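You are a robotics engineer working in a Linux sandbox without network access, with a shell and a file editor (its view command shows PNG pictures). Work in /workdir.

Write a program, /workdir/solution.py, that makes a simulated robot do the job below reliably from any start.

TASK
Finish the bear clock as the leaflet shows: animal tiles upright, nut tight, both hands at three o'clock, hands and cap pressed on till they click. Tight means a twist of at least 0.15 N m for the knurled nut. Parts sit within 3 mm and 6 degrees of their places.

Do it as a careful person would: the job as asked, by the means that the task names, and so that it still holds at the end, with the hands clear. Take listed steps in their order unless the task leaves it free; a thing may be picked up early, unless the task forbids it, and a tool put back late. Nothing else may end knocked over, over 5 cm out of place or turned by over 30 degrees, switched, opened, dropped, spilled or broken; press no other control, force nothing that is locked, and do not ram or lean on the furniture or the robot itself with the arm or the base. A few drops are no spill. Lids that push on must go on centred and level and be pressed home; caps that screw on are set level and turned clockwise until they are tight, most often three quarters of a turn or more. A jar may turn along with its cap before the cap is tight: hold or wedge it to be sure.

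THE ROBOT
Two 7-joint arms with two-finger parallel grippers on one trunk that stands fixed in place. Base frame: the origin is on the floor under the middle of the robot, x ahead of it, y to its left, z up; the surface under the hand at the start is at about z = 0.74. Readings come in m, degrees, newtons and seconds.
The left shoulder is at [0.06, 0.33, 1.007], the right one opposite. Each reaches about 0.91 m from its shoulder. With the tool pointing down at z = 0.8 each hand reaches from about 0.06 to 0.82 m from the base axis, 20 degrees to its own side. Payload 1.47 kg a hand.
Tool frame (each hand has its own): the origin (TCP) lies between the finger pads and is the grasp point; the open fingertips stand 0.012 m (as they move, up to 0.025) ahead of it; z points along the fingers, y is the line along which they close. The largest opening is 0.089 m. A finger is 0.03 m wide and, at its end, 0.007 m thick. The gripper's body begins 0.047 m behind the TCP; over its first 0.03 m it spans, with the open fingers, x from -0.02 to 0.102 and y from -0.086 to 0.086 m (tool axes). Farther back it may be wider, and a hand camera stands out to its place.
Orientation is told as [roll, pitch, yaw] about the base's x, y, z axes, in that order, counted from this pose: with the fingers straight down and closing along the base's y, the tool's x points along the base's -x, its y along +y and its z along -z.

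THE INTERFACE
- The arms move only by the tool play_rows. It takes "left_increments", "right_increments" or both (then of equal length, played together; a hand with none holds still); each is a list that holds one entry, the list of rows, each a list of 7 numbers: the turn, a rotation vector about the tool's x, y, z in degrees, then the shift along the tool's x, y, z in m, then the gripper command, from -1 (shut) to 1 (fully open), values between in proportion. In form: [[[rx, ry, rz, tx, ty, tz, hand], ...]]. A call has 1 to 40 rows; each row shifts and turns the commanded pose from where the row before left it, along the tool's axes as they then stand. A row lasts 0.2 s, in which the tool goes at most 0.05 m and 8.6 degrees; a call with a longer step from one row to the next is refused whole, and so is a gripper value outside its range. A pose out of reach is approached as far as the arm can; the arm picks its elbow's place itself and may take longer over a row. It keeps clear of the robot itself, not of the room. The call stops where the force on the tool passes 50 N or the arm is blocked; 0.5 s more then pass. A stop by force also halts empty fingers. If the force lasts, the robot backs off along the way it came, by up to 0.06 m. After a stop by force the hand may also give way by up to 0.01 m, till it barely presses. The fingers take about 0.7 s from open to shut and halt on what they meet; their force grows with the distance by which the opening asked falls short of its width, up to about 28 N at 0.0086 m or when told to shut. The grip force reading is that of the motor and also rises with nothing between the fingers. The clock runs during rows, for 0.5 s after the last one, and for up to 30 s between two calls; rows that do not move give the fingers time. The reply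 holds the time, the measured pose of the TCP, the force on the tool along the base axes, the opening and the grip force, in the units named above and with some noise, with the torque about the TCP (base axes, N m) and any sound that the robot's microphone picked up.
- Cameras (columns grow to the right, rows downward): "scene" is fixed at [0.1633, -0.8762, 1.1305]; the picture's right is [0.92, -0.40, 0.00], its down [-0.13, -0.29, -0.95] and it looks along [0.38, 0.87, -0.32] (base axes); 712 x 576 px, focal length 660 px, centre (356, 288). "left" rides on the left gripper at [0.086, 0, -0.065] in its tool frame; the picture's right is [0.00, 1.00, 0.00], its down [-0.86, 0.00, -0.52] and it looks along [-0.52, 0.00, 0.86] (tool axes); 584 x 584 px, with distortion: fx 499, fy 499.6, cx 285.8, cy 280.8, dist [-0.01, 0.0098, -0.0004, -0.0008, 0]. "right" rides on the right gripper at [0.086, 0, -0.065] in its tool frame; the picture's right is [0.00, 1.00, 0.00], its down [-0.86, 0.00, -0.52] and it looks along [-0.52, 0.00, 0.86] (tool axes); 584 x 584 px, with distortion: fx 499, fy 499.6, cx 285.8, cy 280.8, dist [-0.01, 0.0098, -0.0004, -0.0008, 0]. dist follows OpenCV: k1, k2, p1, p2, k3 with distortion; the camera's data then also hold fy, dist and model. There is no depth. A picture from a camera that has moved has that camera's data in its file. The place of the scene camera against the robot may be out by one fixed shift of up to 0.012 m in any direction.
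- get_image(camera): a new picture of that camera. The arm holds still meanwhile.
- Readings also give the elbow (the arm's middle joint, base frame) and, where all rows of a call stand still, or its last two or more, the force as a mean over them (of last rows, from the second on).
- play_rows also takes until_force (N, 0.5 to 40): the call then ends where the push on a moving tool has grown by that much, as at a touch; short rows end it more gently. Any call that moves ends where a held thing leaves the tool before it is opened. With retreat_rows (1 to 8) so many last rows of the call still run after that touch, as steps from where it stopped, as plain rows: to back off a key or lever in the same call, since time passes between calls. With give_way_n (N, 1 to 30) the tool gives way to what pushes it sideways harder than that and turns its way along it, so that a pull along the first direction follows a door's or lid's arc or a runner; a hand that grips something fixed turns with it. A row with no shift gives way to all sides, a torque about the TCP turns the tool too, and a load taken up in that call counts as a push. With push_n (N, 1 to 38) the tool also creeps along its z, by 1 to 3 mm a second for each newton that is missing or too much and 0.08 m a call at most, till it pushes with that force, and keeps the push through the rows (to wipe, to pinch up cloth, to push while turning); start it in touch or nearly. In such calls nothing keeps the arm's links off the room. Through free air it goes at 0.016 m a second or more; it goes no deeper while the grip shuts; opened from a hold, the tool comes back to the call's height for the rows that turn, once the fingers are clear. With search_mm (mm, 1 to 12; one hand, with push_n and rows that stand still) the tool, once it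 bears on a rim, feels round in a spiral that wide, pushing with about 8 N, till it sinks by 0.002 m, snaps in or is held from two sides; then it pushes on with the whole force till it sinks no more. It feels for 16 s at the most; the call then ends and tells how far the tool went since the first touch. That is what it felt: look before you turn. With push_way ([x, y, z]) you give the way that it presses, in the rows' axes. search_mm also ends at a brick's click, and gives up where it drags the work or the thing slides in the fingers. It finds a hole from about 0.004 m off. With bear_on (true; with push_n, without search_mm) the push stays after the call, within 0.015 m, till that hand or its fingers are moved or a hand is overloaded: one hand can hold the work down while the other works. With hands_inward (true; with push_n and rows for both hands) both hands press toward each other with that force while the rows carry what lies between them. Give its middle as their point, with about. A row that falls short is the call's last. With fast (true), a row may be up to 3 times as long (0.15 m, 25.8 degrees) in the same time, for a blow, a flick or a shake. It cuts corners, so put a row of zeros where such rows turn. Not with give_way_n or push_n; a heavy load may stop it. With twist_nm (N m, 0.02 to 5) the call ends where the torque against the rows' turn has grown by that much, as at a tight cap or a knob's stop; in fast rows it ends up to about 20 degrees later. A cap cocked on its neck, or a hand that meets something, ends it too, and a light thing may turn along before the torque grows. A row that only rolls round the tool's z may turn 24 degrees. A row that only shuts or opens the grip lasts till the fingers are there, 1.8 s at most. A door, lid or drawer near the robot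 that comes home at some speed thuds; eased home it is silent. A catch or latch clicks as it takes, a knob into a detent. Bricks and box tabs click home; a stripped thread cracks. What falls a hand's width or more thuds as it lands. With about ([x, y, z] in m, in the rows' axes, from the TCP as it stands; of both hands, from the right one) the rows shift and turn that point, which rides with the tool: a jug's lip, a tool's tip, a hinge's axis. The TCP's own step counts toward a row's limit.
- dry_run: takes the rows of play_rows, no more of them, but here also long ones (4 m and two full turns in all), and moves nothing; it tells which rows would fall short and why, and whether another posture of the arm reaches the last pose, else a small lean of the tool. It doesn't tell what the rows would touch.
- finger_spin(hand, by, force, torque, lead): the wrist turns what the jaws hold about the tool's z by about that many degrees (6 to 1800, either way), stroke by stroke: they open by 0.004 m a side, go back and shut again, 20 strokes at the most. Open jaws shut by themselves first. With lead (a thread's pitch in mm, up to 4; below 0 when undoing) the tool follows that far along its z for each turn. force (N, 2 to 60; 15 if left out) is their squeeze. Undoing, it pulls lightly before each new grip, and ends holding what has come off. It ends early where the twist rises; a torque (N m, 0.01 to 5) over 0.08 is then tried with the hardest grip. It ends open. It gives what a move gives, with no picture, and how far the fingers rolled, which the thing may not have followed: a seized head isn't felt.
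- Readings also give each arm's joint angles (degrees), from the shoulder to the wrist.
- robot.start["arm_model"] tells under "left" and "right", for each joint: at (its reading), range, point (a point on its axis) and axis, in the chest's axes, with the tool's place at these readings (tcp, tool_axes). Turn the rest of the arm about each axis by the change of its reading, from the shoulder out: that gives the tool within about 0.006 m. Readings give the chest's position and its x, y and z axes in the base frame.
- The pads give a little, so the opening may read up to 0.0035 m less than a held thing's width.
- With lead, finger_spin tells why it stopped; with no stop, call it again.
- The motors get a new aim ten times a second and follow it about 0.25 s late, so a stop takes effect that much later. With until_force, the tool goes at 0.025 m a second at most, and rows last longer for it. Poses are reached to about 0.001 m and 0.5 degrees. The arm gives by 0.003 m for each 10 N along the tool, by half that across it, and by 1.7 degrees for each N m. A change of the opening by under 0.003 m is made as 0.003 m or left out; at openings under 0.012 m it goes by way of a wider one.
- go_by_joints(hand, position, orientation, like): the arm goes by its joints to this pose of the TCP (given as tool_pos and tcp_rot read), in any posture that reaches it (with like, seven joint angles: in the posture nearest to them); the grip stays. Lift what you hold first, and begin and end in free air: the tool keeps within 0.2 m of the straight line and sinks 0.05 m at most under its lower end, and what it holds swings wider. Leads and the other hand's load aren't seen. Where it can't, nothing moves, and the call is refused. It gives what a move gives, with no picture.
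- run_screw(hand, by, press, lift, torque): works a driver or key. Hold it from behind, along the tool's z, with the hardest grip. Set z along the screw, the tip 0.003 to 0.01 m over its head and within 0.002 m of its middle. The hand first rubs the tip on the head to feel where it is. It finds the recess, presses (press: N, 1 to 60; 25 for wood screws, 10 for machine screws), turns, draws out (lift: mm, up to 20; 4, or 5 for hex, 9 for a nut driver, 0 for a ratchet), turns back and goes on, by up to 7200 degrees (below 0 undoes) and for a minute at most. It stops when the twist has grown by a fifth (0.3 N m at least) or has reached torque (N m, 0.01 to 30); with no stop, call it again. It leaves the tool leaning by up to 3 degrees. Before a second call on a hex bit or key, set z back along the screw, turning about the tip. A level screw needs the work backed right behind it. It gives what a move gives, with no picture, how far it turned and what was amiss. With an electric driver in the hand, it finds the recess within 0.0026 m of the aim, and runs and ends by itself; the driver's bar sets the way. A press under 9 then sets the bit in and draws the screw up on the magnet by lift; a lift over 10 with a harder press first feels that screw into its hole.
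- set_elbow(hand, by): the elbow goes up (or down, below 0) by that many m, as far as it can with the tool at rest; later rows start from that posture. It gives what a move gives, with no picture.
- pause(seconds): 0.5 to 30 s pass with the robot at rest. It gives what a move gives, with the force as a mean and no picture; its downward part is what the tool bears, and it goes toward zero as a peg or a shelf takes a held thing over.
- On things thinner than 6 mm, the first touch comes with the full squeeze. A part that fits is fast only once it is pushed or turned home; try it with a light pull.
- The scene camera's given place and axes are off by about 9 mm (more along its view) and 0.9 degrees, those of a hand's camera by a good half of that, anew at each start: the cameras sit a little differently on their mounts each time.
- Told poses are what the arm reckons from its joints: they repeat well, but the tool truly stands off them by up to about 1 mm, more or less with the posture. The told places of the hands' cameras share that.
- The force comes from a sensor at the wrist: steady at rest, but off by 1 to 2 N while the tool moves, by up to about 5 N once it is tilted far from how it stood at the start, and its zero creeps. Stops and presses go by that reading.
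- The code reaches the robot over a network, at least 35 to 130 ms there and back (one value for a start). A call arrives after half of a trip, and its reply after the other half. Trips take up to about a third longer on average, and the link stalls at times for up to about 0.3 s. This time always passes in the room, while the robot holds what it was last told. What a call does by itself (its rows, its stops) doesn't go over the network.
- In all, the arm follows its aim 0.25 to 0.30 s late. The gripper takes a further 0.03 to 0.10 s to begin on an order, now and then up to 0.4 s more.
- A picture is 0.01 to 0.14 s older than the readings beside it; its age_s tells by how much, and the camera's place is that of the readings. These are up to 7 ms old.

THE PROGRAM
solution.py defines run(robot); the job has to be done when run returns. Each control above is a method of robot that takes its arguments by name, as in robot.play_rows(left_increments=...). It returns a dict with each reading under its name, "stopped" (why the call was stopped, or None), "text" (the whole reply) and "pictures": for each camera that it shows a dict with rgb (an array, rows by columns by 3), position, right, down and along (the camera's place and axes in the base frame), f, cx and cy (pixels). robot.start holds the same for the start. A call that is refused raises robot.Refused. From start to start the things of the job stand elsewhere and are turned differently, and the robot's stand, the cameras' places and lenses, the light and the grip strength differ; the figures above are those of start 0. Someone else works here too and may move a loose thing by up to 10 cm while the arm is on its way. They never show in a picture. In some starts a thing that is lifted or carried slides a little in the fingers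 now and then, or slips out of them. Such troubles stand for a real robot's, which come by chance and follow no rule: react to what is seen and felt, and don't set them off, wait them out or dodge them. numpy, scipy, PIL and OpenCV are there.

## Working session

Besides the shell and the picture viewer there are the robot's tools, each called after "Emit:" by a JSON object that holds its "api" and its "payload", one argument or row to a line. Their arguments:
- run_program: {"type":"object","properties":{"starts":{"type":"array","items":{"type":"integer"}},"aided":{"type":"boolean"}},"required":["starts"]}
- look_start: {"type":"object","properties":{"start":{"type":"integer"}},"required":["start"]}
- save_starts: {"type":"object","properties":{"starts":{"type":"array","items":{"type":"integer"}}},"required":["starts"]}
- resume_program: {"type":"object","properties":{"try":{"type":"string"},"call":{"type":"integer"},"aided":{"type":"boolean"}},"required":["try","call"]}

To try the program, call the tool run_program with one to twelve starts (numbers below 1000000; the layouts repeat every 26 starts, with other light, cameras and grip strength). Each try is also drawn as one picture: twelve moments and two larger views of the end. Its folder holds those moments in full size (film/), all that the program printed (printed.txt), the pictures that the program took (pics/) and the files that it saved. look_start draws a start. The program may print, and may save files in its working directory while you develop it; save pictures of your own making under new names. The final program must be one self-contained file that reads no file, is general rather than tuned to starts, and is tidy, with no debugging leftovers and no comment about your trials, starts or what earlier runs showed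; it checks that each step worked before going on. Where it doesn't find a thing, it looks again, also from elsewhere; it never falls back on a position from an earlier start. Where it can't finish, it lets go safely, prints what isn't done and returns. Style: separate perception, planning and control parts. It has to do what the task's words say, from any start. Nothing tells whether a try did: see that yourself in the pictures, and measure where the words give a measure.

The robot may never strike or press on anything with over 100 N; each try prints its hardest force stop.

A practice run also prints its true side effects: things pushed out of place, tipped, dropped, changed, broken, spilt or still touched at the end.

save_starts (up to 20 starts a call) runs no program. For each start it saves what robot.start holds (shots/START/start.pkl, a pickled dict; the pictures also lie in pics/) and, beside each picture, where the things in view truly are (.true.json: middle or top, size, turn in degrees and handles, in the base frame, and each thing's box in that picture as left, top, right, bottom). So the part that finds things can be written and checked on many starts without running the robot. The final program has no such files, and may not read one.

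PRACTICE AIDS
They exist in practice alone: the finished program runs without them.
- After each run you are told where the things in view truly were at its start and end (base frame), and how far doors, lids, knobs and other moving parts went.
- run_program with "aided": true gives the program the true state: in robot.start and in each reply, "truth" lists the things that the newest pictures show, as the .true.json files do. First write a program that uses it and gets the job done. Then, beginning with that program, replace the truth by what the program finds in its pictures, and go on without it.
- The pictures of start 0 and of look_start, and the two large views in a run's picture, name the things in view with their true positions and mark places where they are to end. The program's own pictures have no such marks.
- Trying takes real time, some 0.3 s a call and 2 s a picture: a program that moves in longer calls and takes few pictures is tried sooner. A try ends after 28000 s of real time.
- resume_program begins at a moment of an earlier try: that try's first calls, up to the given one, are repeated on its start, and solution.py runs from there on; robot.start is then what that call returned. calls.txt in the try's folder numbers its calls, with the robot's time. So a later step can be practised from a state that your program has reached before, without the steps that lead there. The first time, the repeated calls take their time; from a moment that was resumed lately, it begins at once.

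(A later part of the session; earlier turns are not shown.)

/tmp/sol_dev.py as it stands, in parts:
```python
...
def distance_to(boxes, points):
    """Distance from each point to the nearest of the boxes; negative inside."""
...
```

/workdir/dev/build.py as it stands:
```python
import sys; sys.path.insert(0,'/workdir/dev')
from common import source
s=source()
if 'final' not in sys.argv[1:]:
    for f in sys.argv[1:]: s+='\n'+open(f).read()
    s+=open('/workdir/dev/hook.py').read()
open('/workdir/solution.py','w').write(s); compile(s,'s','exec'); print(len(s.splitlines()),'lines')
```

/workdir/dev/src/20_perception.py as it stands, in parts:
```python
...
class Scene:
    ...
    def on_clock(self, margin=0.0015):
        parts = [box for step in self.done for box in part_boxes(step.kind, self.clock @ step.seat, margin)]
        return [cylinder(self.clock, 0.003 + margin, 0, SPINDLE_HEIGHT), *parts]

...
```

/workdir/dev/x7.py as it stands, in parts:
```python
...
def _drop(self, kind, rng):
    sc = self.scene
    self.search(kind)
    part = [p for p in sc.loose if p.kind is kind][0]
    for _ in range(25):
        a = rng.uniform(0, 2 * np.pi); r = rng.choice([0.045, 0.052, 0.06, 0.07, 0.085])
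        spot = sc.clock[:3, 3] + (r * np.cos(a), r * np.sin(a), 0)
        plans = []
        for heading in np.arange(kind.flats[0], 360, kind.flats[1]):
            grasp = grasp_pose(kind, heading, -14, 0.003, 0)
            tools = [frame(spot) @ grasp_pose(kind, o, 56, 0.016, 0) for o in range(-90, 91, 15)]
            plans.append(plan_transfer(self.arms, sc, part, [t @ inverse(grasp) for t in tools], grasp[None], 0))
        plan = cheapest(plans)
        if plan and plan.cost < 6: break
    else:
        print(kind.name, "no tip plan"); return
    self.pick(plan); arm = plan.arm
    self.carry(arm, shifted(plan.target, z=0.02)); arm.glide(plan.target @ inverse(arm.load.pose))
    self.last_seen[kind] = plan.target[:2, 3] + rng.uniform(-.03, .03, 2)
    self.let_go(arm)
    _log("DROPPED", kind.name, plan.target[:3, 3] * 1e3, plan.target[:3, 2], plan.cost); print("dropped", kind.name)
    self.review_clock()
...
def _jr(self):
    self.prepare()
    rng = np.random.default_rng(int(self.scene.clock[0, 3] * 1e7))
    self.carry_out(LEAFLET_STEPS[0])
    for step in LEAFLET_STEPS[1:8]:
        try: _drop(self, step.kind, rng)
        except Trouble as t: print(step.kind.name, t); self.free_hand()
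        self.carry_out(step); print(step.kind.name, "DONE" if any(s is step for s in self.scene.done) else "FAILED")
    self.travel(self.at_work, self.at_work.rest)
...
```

```bash
cd /workdir; sed 's/rng.choice(\[0.045, 0.052, 0.06, 0.07, 0.085\])/rng.choice([0.085, 0.095, 0.105, 0.115])/; s/self.carry_out(LEAFLET_STEPS\[0\])/self.scene.done += [] /; s/for step in LEAFLET_STEPS\[1:8\]:/for step in LEAFLET_STEPS[2:9]:/' dev/x7.py | sed 's/ + rng.uniform(-.03, .03, 2)/ + rng.uniform(-.02, .02, 2)/' > dev/x8.py; python - <<'EOF'
s=open('/workdir/dev/x8.py').read()
s=s.replace('''        plans = []
        for heading''','''        if distance_to(sc.on_clock(), spot[None] + (0, 0, .005))[0] < 0.035: plan = None; continue
        plans = []
        for heading''')
open('/workdir/dev/x8.py','w').write(s)
EOF
python dev/build.py dev/x8.py
```

```text
2174 lines
```

Emit:
{"api": "run_program", "payload": {
  "starts": [45,7,2030,21]
}}

```text
start 45: the program ran to its end; ended at 764 s after 400 calls; force stops 0; side effects: none; picture: runs/055_start45/film.png
truly, at the start (base frame, m): cow hour tile middle [0.651, 0.107, 0.747], turned -174.0 degrees; flower tile middle [0.545, -0.283, 0.747], turned -45.0 degrees; flower tile middle [0.603, 0.096, 0.747], turned -99.0 degrees; hen hour tile middle [0.535, -0.36, 0.747], turned 50.0 degrees; flower tile middle [0.787, 0.176, 0.747], turned -92.0 degrees; piglet hour tile middle [0.693, -0.276, 0.747], turned 101.0 degrees; flower tile middle [0.571, 0.156, 0.747], turned -72.0 degrees; flower tile middle [0.638, -0.349, 0.747], turned 86.0 degrees; panda hour tile middle [0.718, 0.176, 0.747], turned -139.0 degrees; flower tile middle [0.771, -0.266, 0.747], turned -49.0 degrees; flower tile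 middle [0.91, 0.206, 0.747], turned -148.0 degrees; flower tile middle [0.845, -0.332, 0.747], turned -68.0 degrees; rosette middle [0.506, 0.201, 0.744], turned -64.0 degrees; knurled nut middle [0.712, 0.325, 0.746], turned -134.0 degrees; short clock hand middle [0.481, -0.429, 0.745], turned -10.0 degrees; long clock hand middle [0.666, -0.477, 0.745], turned -40.0 degrees
truly, at the end (base frame, m): cow hour tile middle [0.684, -0.197, 0.772], turned -90.0 degrees; flower tile middle [0.631, -0.183, 0.772], turned 0.0 degrees; flower tile middle [0.603, 0.096, 0.747], turned -99.0 degrees; hen hour tile middle [0.789, -0.091, 0.772], turned -90.0 degrees; flower tile middle [0.787, 0.176, 0.747], turned -92.0 degrees; piglet hour tile middle [0.578, -0.092, 0.772], turned -90.0 degrees; flower tile middle [0.571, 0.156, 0.747], turned -72.0 degrees; flower tile middle [0.736, -0.183, 0.772], turned 90.0 degrees; panda hour tile middle [0.683, 0.013, 0.772], turned -90.0 degrees; flower tile middle [0.774, -0.144, 0.772], turned 90.0 degrees; flower tile middle [0.91, 0.206, 0.747], turned -148.0 degrees; flower tile middle [0.845, -0.332, 0.747], turned -68.0 degrees; rosette middle [0.506, 0.201, 0.744], turned -64.0 degrees; knurled nut middle [0.712, 0.325, 0.746], turned -134.0 degrees; short clock hand middle [0.481, -0.429, 0.745], turned -10.0 degrees; long clock hand middle [0.666, -0.477, 0.745], turned -40.0 degrees
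80 dropped panda tile
103   stray lean 89 q 0.8 z 785
153 panda tile DONE
169 dropped cow tile
195   stray lean 91 q 0.87 z 785
195   clearing True
244   stray lean 91 q 0.86 z 755
298 cow tile DONE
313 dropped hen tile
336   stray lean 17 q 0.9 z 776
392 hen tile DONE
409 dropped piglet tile
431   stray lean 89 q 0.85 z 785
479 piglet tile DONE
497 dropped pink flower tile
520   stray lean 91 q 0.83 z 786
574 pink flower tile DONE
590 dropped yellow flower tile
610   stray lean 88 q 0.91 z 785
610   clearing True
658   stray lean 89 q 0.89 z 755
703 yellow flower tile DONE
720 dropped blue flower tile
739   stray lean 0 q 1.0 z 778
760 blue flower tile DONE
764 Not done: rosette, knurled nut, green flower tile, pink flower tile, yellow flower tile, b
sim time 763.5 calls 400

start 7: the program ran to its end; ended at 691 s after 348 calls; force stops 0; side effects: none; picture: runs/055_start7/film.png
truly, at the start (base frame, m): cow hour tile middle [0.512, 0.069, 0.747], turned -120.0 degrees; flower tile middle [0.512, -0.163, 0.747], turned -171.0 degrees; flower tile middle [0.575, 0.24, 0.747], turned -27.0 degrees; hen hour tile middle [0.531, -0.258, 0.747], turned -86.0 degrees; flower tile middle [0.653, 0.136, 0.747], turned -63.0 degrees; piglet hour tile middle [0.659, -0.212, 0.747], turned -66.0 degrees; flower tile middle [0.559, 0.166, 0.747], turned -111.0 degrees; flower tile middle [0.681, -0.308, 0.747], turned -55.0 degrees; panda hour tile middle [0.735, 0.132, 0.747], turned -118.0 degrees; flower tile middle [0.738, -0.229, 0.747], turned 60.0 degrees; flower tile middle [0.839, 0.21, 0.747], turned -165.0 degrees; flower tile middle [0.794, -0.245, 0.747], turned -28.0 degrees; rosette middle [0.586, 0.409, 0.744], turned -136.0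 degrees; knurled nut middle [0.727, 0.406, 0.746], turned 24.0 degrees; short clock hand middle [0.475, -0.431, 0.745], turned -69.0 degrees; long clock hand middle [0.622, -0.402, 0.745], turned 133.0 degrees
truly, at the end (base frame, m): cow hour tile middle [0.683, -0.147, 0.772], turned -90.0 degrees; flower tile middle [0.63, -0.132, 0.772], turned 180.0 degrees; flower tile middle [0.774, -0.094, 0.772], turned -90.0 degrees; hen hour tile middle [0.788, -0.042, 0.772], turned -90.0 degrees; flower tile middle [0.681, 0.044, 0.777], turned -30.0 degrees; piglet hour tile middle [0.577, -0.042, 0.772], turned -90.0 degrees; flower tile middle [0.559, 0.166, 0.747], turned -111.0 degrees; flower tile middle [0.735, -0.133, 0.772], turned 1.0 degrees; panda hour tile middle [0.735, 0.132, 0.747], turned -118.0 degrees; flower tile middle [0.645, 0.224, 0.747], turned 73.0 degrees; flower tile middle [0.839, 0.21, 0.747], turned -165.0 degrees; flower tile middle [0.794, -0.245, 0.747], turned -28.0 degrees; rosette middle [0.586, 0.409, 0.744], turned -136.0 degrees; knurled nut middle [0.727, 0.406, 0.746], turned 24.0 degrees; short clock hand middle [0.475, -0.431, 0.745], turned -69.0 degrees; long clock hand middle [0.622, -0.402, 0.745], turned 133.0 degrees
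193   stray lean 94 q 0.51 z 754
193 panda tile no tip plan
193   clearing False
193 panda tile FAILED
220 dropped cow tile
241   stray lean 0 q 0.89 z 777
268 cow tile DONE
284 dropped hen tile
305   stray lean 0 q 0.99 z 777
328 hen tile DONE
345 dropped piglet tile
363   stray lean 0 q 0.88 z 777
388 piglet tile DONE
484 dropped pink flower tile
502   stray lean 88 q 0.83 z 785
502   clearing True
546   stray lean 89 q 0.88 z 754
592 pink flower tile DONE
613 dropped yellow flower tile
634   stray lean 0 q 0.97 z 777
657 yellow flower tile DONE
657 blue flower tile no tip plan
688 blue flower tile DONE
691 Not done: rosette, knurled nut, panda tile, green flower tile, pink flower tile, yellow fl
sim time 690.9 calls 348

start 2030: the program ran to its end; ended at 646 s after 360 calls; force stops 0; side effects: none; picture: runs/055_start2030/film.png
truly, at the start (base frame, m): cow hour tile middle [0.529, 0.294, 0.747], turned 18.0 degrees; flower tile middle [0.444, -0.19, 0.747], turned 18.0 degrees; flower tile middle [0.442, 0.325, 0.747], turned 88.0 degrees; hen hour tile middle [0.566, -0.139, 0.747], turned -123.0 degrees; flower tile middle [0.73, 0.313, 0.747], turned -104.0 degrees; piglet hour tile middle [0.633, -0.119, 0.747], turned -75.0 degrees; flower tile middle [0.565, -0.219, 0.747], turned 68.0 degrees; panda hour tile middle [0.6, 0.269, 0.747], turned 132.0 degrees; flower tile middle [0.698, -0.12, 0.747], turned -117.0 degrees; flower tile middle [0.659, 0.314, 0.747], turned -100.0 degrees; flower tile middle [0.666, -0.22, 0.747], turned -122.0 degrees; rosette middle [0.641, 0.395, 0.744], turned 48.0 degrees; knurled nut middle [0.679, 0.482, 0.746], turned -145.0 degrees; short clock hand middle [0.489, -0.261, 0.745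], turned -137.0 degrees; long clock hand middle [0.828, -0.255, 0.745], turned -55.0 degrees; centre cap middle [0.807, 0.425, 0.746], turned 63.0 degrees
truly, at the end (base frame, m): cow hour tile middle [0.633, -0.047, 0.772], turned -90.0 degrees; flower tile middle [0.58, -0.033, 0.772], turned 0.0 degrees; flower tile middle [0.442, 0.325, 0.747], turned 88.0 degrees; hen hour tile middle [0.737, 0.058, 0.772], turned -90.0 degrees; flower tile middle [0.726, 0.293, 0.747], turned -135.0 degrees; piglet hour tile middle [0.528, 0.058, 0.772], turned -90.0 degrees; flower tile middle [0.659, 0.253, 0.747], turned -25.0 degrees; flower tile middle [0.686, -0.032, 0.772], turned 91.0 degrees; panda hour tile middle [0.633, 0.163, 0.772], turned -90.0 degrees; flower tile middle [0.724, 0.005, 0.772], turned -90.0 degrees; flower tile middle [0.582, 0.242, 0.747], turned -94.0 degrees; flower tile middle [0.666, -0.22, 0.747], turned -122.0 degrees; rosette middle [0.641, 0.395, 0.744], turned 48.0 degrees; knurled nut middle [0.679, 0.482, 0.746], turned -145.0 degrees; short clock hand middle [0.489, -0.261, 0.745], turned -137.0 degrees; long clock hand middle [0.828, -0.255, 0.745], turned -55.0 degrees
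76 dropped panda tile
97   stray lean 0 q 0.95 z 777
121 panda tile DONE
137 dropped cow tile
157   stray lean 91 q 0.78 z 785
207 cow tile DONE
228 dropped hen tile
250   stray lean 168 q 1.0 z 776
296   stray lean 91 q 0.94 z 755
351 hen tile DONE
372 dropped piglet tile
392   stray lean 89 q 0.81 z 785
443 piglet tile DONE
454 pink flower tile the fingers closed to 0 mm
477 pink flower tile DONE
495 dropped yellow flower tile
515   stray lean 90 q 0.72 z 784
560 yellow flower tile DONE
578 dropped blue flower tile
598   stray lean 91 q 0.84 z 784
644 blue flower tile DONE
646 Not done: rosette, knurled nut, green flower tile, pink flower tile, yellow flower tile, b
sim time 646.4 calls 360

start 21: the program ran to its end; ended at 790 s after 439 calls; force stops 0; side effects: none; picture: runs/055_start21/film.png
truly, at the start (base frame, m): cow hour tile middle [0.458, 0.129, 0.747], turned -62.0 degrees; flower tile middle [0.54, -0.194, 0.747], turned 142.0 degrees; flower tile middle [0.507, 0.235, 0.747], turned 61.0 degrees; hen hour tile middle [0.534, -0.257, 0.747], turned 144.0 degrees; flower tile middle [0.561, 0.214, 0.747], turned -80.0 degrees; piglet hour tile middle [0.628, -0.17, 0.747], turned 121.0 degrees; flower tile middle [0.623, 0.264, 0.747], turned 62.0 degrees; flower tile middle [0.596, -0.226, 0.747], turned -96.0 degrees; panda hour tile middle [0.711, 0.229, 0.747], turned -105.0 degrees; flower tile middle [0.755, -0.16, 0.747], turned -69.0 degrees; flower tile middle [0.593, 0.321, 0.747], turned 84.0 degrees; flower tile middle [0.778, -0.279, 0.747], turned -106.0 degrees; rosette middle [0.81, 0.239, 0.744], turned -40.0 degrees; knurled nut middle [0.491, 0.423, 0.746], turned -139.0 degrees; short clock hand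 middle [0.435, -0.288, 0.745], turned -37.0 degrees; long clock hand middle [0.567, -0.336, 0.745], turned 70.0 degrees
truly, at the end (base frame, m): cow hour tile middle [0.633, -0.097, 0.772], turned -90.0 degrees; flower tile middle [0.581, -0.083, 0.772], turned 0.0 degrees; flower tile middle [0.507, 0.235, 0.747], turned 61.0 degrees; hen hour tile middle [0.739, 0.008, 0.772], turned -90.0 degrees; flower tile middle [0.561, 0.214, 0.747], turned -80.0 degrees; piglet hour tile middle [0.528, 0.008, 0.772], turned -90.0 degrees; flower tile middle [0.623, 0.264, 0.747], turned 62.0 degrees; flower tile middle [0.686, -0.082, 0.772], turned 91.0 degrees; panda hour tile middle [0.633, 0.114, 0.772], turned -90.0 degrees; flower tile middle [0.724, -0.044, 0.772], turned -90.0 degrees; flower tile middle [0.593, 0.321, 0.747], turned 84.0 degrees; flower tile middle [0.778, -0.279, 0.747], turned -106.0 degrees; rosette middle [0.81, 0.239, 0.744], turned -40.0 degrees; knurled nut middle [0.491, 0.423, 0.746], turned -139.0 degrees; short clock hand middle [0.435, -0.288, 0.745], turned -37.0 degrees; long clock hand middle [0.567, -0.336, 0.745], turned 70.0 degrees
73 dropped panda tile
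94   stray lean 0 q 1.0 z 777
117 panda tile DONE
132 dropped cow tile
152   stray lean 92 q 0.91 z 785
152   clearing True
201   stray lean 91 q 0.91 z 755
263 cow tile: it has slid in the fingers
294 cow tile DONE
309 dropped hen tile
330   stray lean 180 q 1.0 z 778
376   stray lean 91 q 0.84 z 755
423 hen tile: it has slid in the fingers
464 hen tile DONE
483 dropped piglet tile
505   stray lean 0 q 0.86 z 777
533 piglet tile DONE
550 dropped pink flower tile
571   stray lean 91 q 0.86 z 785
617 pink flower tile DONE
631 dropped yellow flower tile
652   stray lean 89 q 0.9 z 785
703 yellow flower tile DONE
719 dropped blue flower tile
738   stray lean 88 q 0.89 z 784
787 blue flower tile DONE
790 Not done: rosette, knurled nut, green flower tile, pink flower tile, yellow flower tile, b
sim time 789.8 calls 439
```

```bash
cd /workdir; ls dev dev/src; wc -l dev/src/*; grep -n "parts\|STRAY\|PRINT\|PLAN\|suspect" runs/055_start7/log.txt | head -60 | cut -c1-260
```

```text
dev:
build.py
cam.py
common.py
e1.py
e2.py
e3.py
e4.py
e5.py
e6.py
ends.py
final_1.py
final_2.py
final_3.py
final_4.py
h.py
hook.py
kin0.py
lastpics.py
leaf.py
lib0.py
lint.py
m.py
model0.py
mont.py
pv.py
show.py
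src
src_bak1
src_bak10
src_bak2
src_bak3
src_bak4
src_bak5
src_bak6
src_bak7
src_bak8
src_bak9
stats.py
t1.py
t10.py
t11.py
t12.py
t13.py
t14.py
t15.py
t16.py
t17.py
t18.py
t19.py
t2.py
t20.py
t21.py
t22.py
t23.py
t24.py
t25.py
t26.py
t27.py
t28.py
t29.py
t2b.py
t3.py
t30.py
t31.py
t32.py
t33.py
t34.py
t35.py
t36.py
t37.py
t38.py
t39.py
t4.py
t40.py
t41.py
t42.py
t43.py
t44.py
t45.py
t45b.py
t46.py
t47.py
t48.py
t49.py
t5.py
t50.py
t51.py
t52.py
t53.py
t54.py
t55.py
t56.py
t57.py
t58.py
t59.py
t6.py
t7.py
t8.py
t9.py
v.py
x1.py
x2.py
x3.py
x4.py
x5.py
x6.py
x7.py
x8.py

dev/src:
00_head.py
10_models.py
20_perception.py
30_planning.py
40_control.py
50_task.py
   159 dev/src/00_head.py
   283 dev/src/10_models.py
   718 dev/src/20_perception.py
   368 dev/src/30_planning.py
   138 dev/src/40_control.py
   354 dev/src/50_task.py
  2020 total
45:  55.5    parts 1.1s ['blue  512.1 -163.2 9 q0.99', 'hen t 530.6 -258.3 4 q0.93', 'pigle 659.3 -212.4 24 q0.80', 'yello 681.8 -308.3 36 q0.95']
46:  55.5    parts 1.1s ['yello 680.7 -308.6 35 q0.93', 'green 793.1 -245.8 62 q0.96', 'long  644.9 -379.7 -137 q0.99']
47:  55.5    parts 1.1s ['yello 680.9 -307.7 36 q0.94', 'long  645.3 -378.8 -137 q0.99', 'short 467.2 -411.3 -69 q1.00']
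48:  55.5    parts 0.7s ['cow t 512.4 70.3 -30 q0.94', 'green 559.6 167.3 70 q0.97', 'pink  575.1 241.5 63 q0.95', 'yello 653.3 136.8 27 q0.95']
49:  55.5    parts 0.7s ['blue  839.8 210.8 15 q0.94', 'cap 738.6 251.0 -1 q0.82']
50:  55.5    parts 0.7s ['green 560.1 166.5 70 q0.87', 'pink  575.6 240.7 64 q0.88', 'roset 586.2 409.3 44 q0.90', 'knurl 727.3 407.1 24 q0.90', 'cap 738.7 251.4 -0 q0.92']
53:  63.1    parts 0.6s []
54:  63.1    suspect panda tile (array([610.74, -32.69, 776.03]), 79, 0.52) 4.3s
63:  82.7    parts 0.6s ['cow t 512.1 69.9 -30 q0.94']
64:  82.7    suspect panda tile (array([ 572.2 , -103.61,  748.7 ]), 89, 0.49) 4.3s
73: 105.0    parts 0.6s ['cow t 512.2 70.4 -30 q0.95', 'blue  513.6 -162.1 9 q0.97']
74: 105.0    suspect panda tile None 5.2s
77: 113.6    parts 0.6s ['cow t 512.2 70.5 -30 q0.94']
78: 113.6    suspect panda tile None 6.2s
81: 122.4    parts 0.7s ['cow t 512.1 70.0 -30 q0.93', 'blue  513.4 -162.2 9 q0.97', 'pigle 660.6 -211.1 25 q0.81']
82: 122.4    suspect panda tile None 6.5s
86: 134.6    parts 0.9s ['blue  512.4 -162.4 9 q0.97', 'hen t 531.0 -257.7 4 q0.97']
87: 134.6    suspect panda tile None 6.0s
91: 144.6    parts 0.6s ['cow t 512.9 70.6 -30 q0.92', 'green 560.0 167.7 70 q0.96', 'pink  575.4 242.0 64 q0.93']
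92: 144.6    suspect panda tile None 5.2s
95: 152.7    parts 0.6s []
96: 152.7    suspect panda tile None 5.6s
99: 161.4    parts 0.6s []
100: 161.4    suspect panda tile (array([ 633.64, -127.19,  779.26]), 79, 0.69) 6.0s
109: 182.3    parts 0.6s []
110: 182.3    suspect panda tile (array([ 826.61, -109.38,  750.37]), 81, 0.71) 5.9s
117: 193.4 STRAY panda tile [ 809.06 -118.89  754.33] 94 0.51
118: 193.4 PRINT   stray lean 94 q 0.51 z 754
119: 193.4 PRINT panda tile no tip plan
120: 193.4 PRINT   clearing False
121: 193.4 PLAN panda tile False None 1.6s
122: 193.4 PRINT panda tile FAILED
127: 207.0    parts 0.6s ['cow t 511.9 69.9 -30 q0.93']
136: 219.5 PRINT dropped cow tile
144: 226.6    parts 0.6s ['blue  513.1 -162.3 9 q0.97']
145: 226.6    suspect cow tile (array([610.2 , -92.89, 774.39]), 7, 0.91) 6.0s
152: 240.7 STRAY cow tile [610.81 -94.45 777.08] 0 0.89
153: 240.7 PRINT   stray lean 0 q 0.89 z 777
154: 240.7 PLAN cow tile True ('right', array([610.82, -94.44]), 'tilt', 0, 'cost', np.float64(0.39)) 0.1s
174: 268.3 PRINT cow tile DONE
177: 271.2    parts 0.9s ['hen t 530.8 -258.1 4 q0.94']
186: 283.7 PRINT dropped hen tile
194: 291.0    parts 0.6s ['pigle 659.5 -213.2 25 q0.81']
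195: 291.0    suspect hen tile (array([778.55, -85.21, 777.04]), 0, 0.99) 5.7s
202: 305.2 STRAY hen tile [778.74 -85.92 777.05] 0 0.99
203: 305.2 PRINT   stray lean 0 q 0.99 z 777
204: 305.2 PLAN hen tile True ('right', array([778.74, -85.92]), 'tilt', 20, 'cost', np.float64(0.7)) 0.1s
223: 328.2 PRINT hen tile DONE
227: 331.0    parts 0.6s ['blue  513.1 -163.9 9 q0.84', 'pigle 660.1 -213.0 25 q0.82']
236: 344.7 PRINT dropped piglet tile
244: 351.3    parts 0.6s ['panda 734.8 130.4 -28 q0.98']
245: 351.3    suspect piglet tile (array([784.32,  13.58, 778.39]), 1, 0.88) 5.3s
252: 363.0 STRAY piglet tile [784.76  13.38 777.22] 0 0.88
253: 363.0 PRINT   stray lean 0 q 0.88 z 777
254: 363.0 PLAN piglet tile True ('left', array([784.76,  13.38]), 'tilt', 27, 'cost', np.float64(1.33)) 0.1s
274: 387.9 PRINT piglet tile DONE
279: 392.4    parts 0.6s []
280: 392.4    suspect pink flower tile None 2.8s
283: 398.6    parts 0.6s []
284: 398.6    suspect pink flower tile None 2.7s
```

```bash
cd /workdir; cat dev/src/50_task.py
```

```text
# ======================================================================================
# Control: the job
# ======================================================================================

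TIGHT_TWIST = 0.25                               # N m; the task asks for 0.15
THREAD_PITCH = 1.25                              # mm
ATTEMPTS = 10                                    # grasps for one step
ROUNDS = 3                                       # times through the steps that are left
PRESS_FORCES = (18, 26, 32, 38)

# How far above its seat a part may come to rest before it is screwed or pressed home.
SLACK = {"tile": 0.0025, "rosette": 0.003, "nut": 0.008, "hand": 0.004, "cap": 0.003}


class Job:
    def __init__(self, robot):
        self.link = Link(robot)
        self.arms = [Arm(self.link, name) for name in ("left", "right")]
        self.scene = Scene(flat_pose(0.64, 0, TABLE_Z + CLOCK_HEIGHT, 0))
        self.at_work = None                      # the arm that is away from its place of rest
        self.last_seen = {}                      # where to look first for each kind of part
        self.awry = []                           # steps whose part has clicked on but is not seen to sit well

    # ---- Getting about ----------------------------------------------------------------

    def travel(self, arm, goal, load=()):
        if self.at_work not in (None, arm):
            self.travel(self.at_work, self.at_work.rest)
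        self.at_work = arm
        obstacles = [*self.scene.obstacles(), arm.keep_out]
        route = plan_route(arm.chain, arm.aim, goal, max(arm.opening, arm.jaw), obstacles, load)
        if route is None:
            raise Trouble(f"there is no clear way for the {arm.name} arm")
        arm.raise_elbow()
        for posture in route:
            arm.swing(posture)

    def view_of(self, arm, target, distance, heading=0, tilt=28):
        """A picture of the target, or None where the arm cannot get to a place to look from."""
        pose = plan_viewpoint(arm.chain, [*self.scene.obstacles(), arm.keep_out], target, distance, heading, tilt)
        if pose is None:
            return None
        try:
            arm.set_jaw(FULL_OPENING)
            self.travel(arm, pose)
        except Trouble as trouble:
            print(f"A view is left out: {trouble}")
            return None
        return arm.look()

    # ---- Finding things ---------------------------------------------------------------

    def calibrate_camera(self, arm):
        """Find the clock and how this arm's camera sits, from views all round. Returns these views."""
        views, shots = [], []
        for distance, heading, tilt in 2 * ((0.42, 0, 28), (0.30, 115, 5), (0.28, 0, 10), (0.30, -115, 5),
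                                            (0.36, -50, 20), (0.36, 50, 20), (0.45, 0, 10)):
            view = self.view_of(arm, self.scene.clock[:3, 3], distance, heading, tilt)
            rough = spot_clock(view) if view else None
            clock = None if rough is None else fit_clock(view, rough, [], rough=True)
            if clock is None:
                continue
            views.append(view)
            shots.append((view.told, inverse(view.pose) @ clock))
            self.scene.clock = flat_pose(*clock[:2, 3], TABLE_Z + CLOCK_HEIGHT, yaw_of(clock))
            if len(shots) >= 4:
                mount, clock, error = calibrate(shots)
                if error < 0.0025:                                       # the arm's own errors stay below this
                    arm.mount, self.scene.clock, self.scene.middle = mount, clock, clock[:2, 3]
                    for view in views:
                        view.pose = view.told @ mount
                    return views
                del shots[0]
        raise Trouble(f"the {arm.name} camera did not find the clock")

    def survey(self, arm):
        """Views over the arm's side of the table."""
        side = np.sign(arm.rest[1, 3])
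        spots = self.scene.middle + [(-0.17, 0.16 * side), (0.14, 0.32 * side), (-0.10, 0.38 * side)]
        views = [self.view_of(arm, at_height(spot, TABLE_Z), 0.36) for spot in spots]
        return [view for view in views if view]

    def prepare(self):
        of_clock, of_table = [], []
        for arm in self.arms:
            arm.go_to_rest()
        for arm in self.arms[::-1]:
            of_clock += self.calibrate_camera(arm)
            of_table += self.survey(arm)
        self.scene.leaflet = find_leaflet(of_clock + of_table, self.scene.clock)
        for view in of_table:
            self.scene.note_parts(view)

    def review_clock(self):
        """Look at the whole clock, which may have been moved."""
        for distance, heading in ((0.30, 0), (0.42, 0), (0.36, 60), (0.36, -60)):
            view = self.view_of(self.at_work, self.scene.clock[:3, 3], distance, heading, 15)
            if view and any(self.scene.note_clock(view, guess) is not None for guess in (None, spot_clock(view))):
                return view
        raise Trouble("the clock cannot be found")

    def search(self, kind):
        """Look for a missing part: first where one was last, then on the clock and over the whole table."""
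        scene = self.scene
        last = self.last_seen.get(kind, scene.middle - (0.2, 0))
        near = [(spot, 0.24, heading) for spot in (last, scene.clock[:2, 3]) for heading in (0, 80, -80)]
        sweep = scene.middle + list(product((-0.27, -0.05, 0.2), (-0.42, -0.21, 0, 0.21, 0.45)))
        far = [(spot, 0.34, 0) for spot in sorted(sweep, key=lambda spot: np.linalg.norm(spot - last))]
        for spot, distance, heading in [*near[:3], *far[:4], *near[3:], *far[4:]]:
            if scene.lacking(kind) <= 0:
                return
            arm = self.at_work if abs(spot[1]) < 0.15 else self.arms[int(spot[1] < 0)]
            view = self.view_of(arm, at_height(spot, scene.surface_at(spot)), distance, heading, 15)
            if view:
                scene.note_parts(view)
                self.inspect(arm, scene.suspect(view, kind, spot))

    def inspect(self, arm, suspect):
        """Tell how a suspected part lies, from close views on three sides."""
        if suspect:
            views = [self.view_of(arm, middle_of(suspect), 0.2, heading, 15) for heading in (-70, 0, 70)]
            self.scene.note_stray([view for view in views if view], suspect)

    # ---- Handling a part --------------------------------------------------------------

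    def pick(self, plan):
        """Close the fingers on a loose part, after a last look at it from above."""
        arm, kind, scene = plan.arm, plan.part.kind, self.scene
        self.last_seen[kind] = plan.part.pose[:2, 3]
        opening = jaw_opening(kind, plan.grasp)
        arm.set_jaw(opening)
        self.travel(arm, shifted(plan.part.pose @ plan.grasp, z=HOVER))
        pose = scene.claim(arm.look(), plan.part)
        grasp = pose @ plan.grasp
        scene.tried.append(grasp)
        arm.glide(shifted(grasp, z=0.018))
        if arm.lower(grasp, 5, stride=0.005) > 0.002:
            raise Trouble("the fingers did not get down to it")
        arm.set_jaw(0)
        if not kind.width - 0.0035 < arm.opening < opening - JAW_PLAY + 0.002:
            raise Trouble(f"the fingers closed to {arm.opening / MM:.0f} mm")
        scene.tried.pop()
        arm.load = Sighting(kind, centred_between_pads(kind, inverse(arm.pose) @ pose, arm.opening), 1.0)

    def carry(self, arm, goal):
        """Bring the held part to a pose."""
        kind, held, _ = arm.load
        goal, load = goal @ inverse(held), load_points(kind, held)
        way = plan_carry(arm.chain, arm.aim, goal, arm.opening, [*self.scene.obstacles(), arm.keep_out], load)
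        if way:
            arm.follow(way)
        else:
            arm.rise(0.06)
            self.travel(arm, goal, load)

    def check_load(self, arm):
        """A picture, from which the part's place in the fingers is brought up to date."""
        view = arm.look()
        part = fit_held(view, arm.load.kind, arm.load.pose)
        if part.quality < 0.4:
            raise Trouble("it is not seen in the fingers")
        arm.load = part
        return view

    def let_go(self, arm):
        arm.load = None
        arm.set_jaw(min(arm.opening + JAW_PLAY, FULL_OPENING))
        arm.rise(HOVER)

    def put_down(self, arm, target):
        """Lay the held part on the table."""
        kind = arm.load.kind
        self.last_seen[kind] = target[:2, 3]
        self.carry(arm, shifted(target, z=0.02))
        if lean_of(target) < 10:                                         # a fallen part's outline can be read two ways
            with suppress(Trouble):
                self.check_load(arm)
        arm.lower(shifted(target, z=-0.002) @ inverse(arm.load.pose), 3)
        self.let_go(arm)

    def free_hand(self):
        """After a trouble: lay down what is still held, and take the open fingers clear."""
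        arm = self.at_work
        if arm.load and arm.opening > 0.005:
            part = arm.pose @ arm.load.pose
            spot = free_spot(self.scene, arm.load.kind, (self.scene.clock[0, 3] - 0.2, part[1, 3]))
            target = frame(spot, part[:3, :3]) if has_fallen_over(part) else flat_pose(*spot, yaw_of(part))
            with suppress(Trouble):
                return self.put_down(arm, resting(arm.load.kind, target, TABLE_Z))
        if arm.load:
            self.last_seen[arm.load.kind] = arm.pose[:2, 3]
        self.let_go(arm)

    # ---- Putting a part in its place --------------------------------------------------

    def sink(self, arm, kind, goal):
        """Lower the held part, feeling its way where it bears on a step of the spindle. Tells whether it is down."""
        arm.lower(shifted(goal, z=-0.001), 4)
        for _ in range(0 if kind.shape == "tile" else 3):
            if arm.pose[2, 3] - goal[2, 3] > SLACK[kind.shape]:
                arm.push(6, search_mm=2)
        return arm.pose[2, 3] - goal[2, 3] <= SLACK[kind.shape]

    def insert(self, arm, seat):
        """Bring the held part into its seat, which is given in the clock's frame."""
        kind, grasped, _ = arm.load
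        if self.scene.is_threaded(kind, arm.pose @ grasped):
            goal = self.scene.clock @ seat @ inverse(grasped)
            arm.glide(shifted(goal, z=arm.pose[2, 3] - goal[2, 3]))
            self.sink(arm, kind, goal)
            return
        entry = (0 if kind.shape == "tile" else SPINDLE_HEIGHT) - seat[2, 3]
        hover = entry + (0.014 if kind.shape == "tile" else 0.009)
        self.carry(arm, shifted(self.scene.clock @ seat, z=hover))
        for offset in ((0, 0), (0, 0), *circle(0.001, 6)):
            view = self.check_load(arm)
            held = arm.load.pose
            slide = inverse(grasped) @ held
            if np.linalg.norm(slide[:3, 3]) > 0.0025 or lean_of(slide) > 6 or kind.blade and abs(yaw_of(slide)) > 15:
                raise Trouble("it has slid in the fingers")
            if self.scene.note_clock(view, blockers=part_boxes(kind, view.tool @ held)) is None:
                raise Trouble("the clock is not where it was")
            goal = shifted(self.scene.clock @ seat @ inverse(held), *offset)
            arm.glide(shifted(goal, z=entry + 0.003))
            if self.sink(arm, kind, goal):
                return
            arm.rise(goal[2, 3] + hover - arm.aim[2, 3])
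        raise Trouble("it does not go into its place")

    def tighten(self, arm, height):
        """Screw the nut down. Between bouts the tool goes back to `height`, where the fingertips are on the knurl."""
        for _ in range(6):
            tight = arm.spin(1800, TIGHT_TWIST, THREAD_PITCH)
            if arm.opening < NUT.width:
                raise Trouble("the fingers have come off it")
            if tight:
                return
            if abs(arm.pose[2, 3] - height) > MM:
                arm.glide(shifted(arm.aim, z=height - arm.pose[2, 3]))
        raise Trouble("it does not get tight")

    def confirm(self, arm, kind, seat, degrees=5):
        """Make sure that a part sits in its seat, looking from elsewhere if the first picture leaves a doubt."""
        self.last_seen[kind] = (self.scene.clock @ seat)[:2, 3]
        if self.scene.is_seated(arm.look(), kind, seat, degrees):
            return
        for heading in (0, 70):
            view = self.view_of(arm, (self.scene.clock @ seat)[:3, 3], 0.2, heading, 15)
            if view and self.scene.is_seated(view, kind, seat, degrees):
                return
        raise Trouble("it does not sit in its place")

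    def press_home(self, arm, kind, seat, tool):
        """Press a hand or the cap on with the fingertips. `tool` is the pose in which the fingers set it on."""
        top = shifted(tool, z=kind.height - GRIP_HEIGHT[kind.shape])
        if gap_between(arm.aim, top) > 0.005:
            self.travel(arm, shifted(top, z=0.03))
        arm.set_jaw(2 * kind.hole + 0.004 if kind.hole else 0.0)         # the spindle stays free between the fingertips
        arm.glide(shifted(top, z=0.014))
        arm.lower(shifted(top, z=-0.004), 3)
        if kind.blade and self.scene.has_turned(arm.look(), kind, seat):
            raise Trouble("it has turned on the spindle")
        for force in PRESS_FORCES:
            arm.push(force)
            if self.link.clicked:
                break
        arm.set_jaw(kind.width + JAW_PLAY)
        arm.glide(shifted(top, z=0.03))
        if not self.link.clicked:
            raise Trouble("it does not click")

    def seat(self, arm, kind, target):
        """Put the held part in its place and make it fast."""
        seat = inverse(self.scene.clock) @ target
        self.insert(arm, seat)
        tool, home, arm.load = arm.pose, target @ inverse(arm.load.pose), None
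        self.last_seen[kind] = target[:2, 3]
        if kind is NUT:
            self.tighten(arm, home[2, 3] + 0.003)
        if kind is CAP:
            arm.push(PRESS_FORCES[0])
        self.let_go(arm)
        if kind.clicks and not self.link.clicked:
            self.confirm(arm, kind, seat, degrees=2.5)                   # once it has clicked it cannot be turned
            self.press_home(arm, kind, seat, tool)
        self.confirm(arm, kind, seat)

    # ---- The leaflet's steps ----------------------------------------------------------

    def carry_out(self, step):
        """Do one step; after a trouble, find the part again and go on from where it lies."""
        self.link.clicked = False
        for _ in range(ATTEMPTS):
            try:
                self.search(step.kind)
                plan, seats = plan_step(self.arms, self.scene, step)
                if plan is None:
                    return
                self.pick(plan)
                if seats:
                    self.seat(plan.arm, step.kind, plan.target)
                    self.scene.done.append(step)
                    return
                self.put_down(plan.arm, plan.target)
            except Trouble as trouble:
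                print(f"{step.kind.name}: {trouble}")
                with suppress(Trouble):
                    self.free_hand()
                self.review_clock()
                if step.kind.clicks and self.link.clicked:               # it is fast and must not be forced
                    self.scene.done.append(step)
                    self.awry.append(step)
                    return
        self.search(step.kind)                                           # later steps must keep clear of it

    def check_tiles(self):
        """A last look at the whole clock. A tile that has left its pocket counts as not done."""
        view = self.review_clock()
        for step in [step for step in self.scene.done if step.kind.shape == "tile"]:
            try:
                if not self.scene.shows_face(view, step):
                    self.confirm(self.at_work, step.kind, step.seat)
            except Trouble as trouble:
                print(f"{step.kind.name}: {trouble}")
                self.scene.done = [other for other in self.scene.done if other is not step]

    def run(self):
        self.prepare()
        for _ in range(ROUNDS):
            for step in self.left_undone():
                spindle_waits = any(earlier.kind.shape != "tile" for earlier in self.left_undone(before=step))
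                if step.kind.shape == "tile" or not spindle_waits:
                    self.carry_out(step)
            self.check_tiles()
            if not self.left_undone():
                break
        self.travel(self.at_work, self.at_work.rest)

    def left_undone(self, before=None):
        steps = takewhile(lambda step: step is not before, LEAFLET_STEPS)
        return [step for step in steps if not any(step is other for other in self.scene.done)]


def run(robot):
    job = Job(robot)
    try:
        job.run()
    except Trouble as trouble:
        print("Stopped:", trouble)
        if job.at_work:
            with suppress(Trouble):
                job.free_hand()
    undone = job.awry + job.left_undone()
    print("Not done: " + ", ".join(step.kind.name for step in undone) if undone else "The clock is finished.")
```

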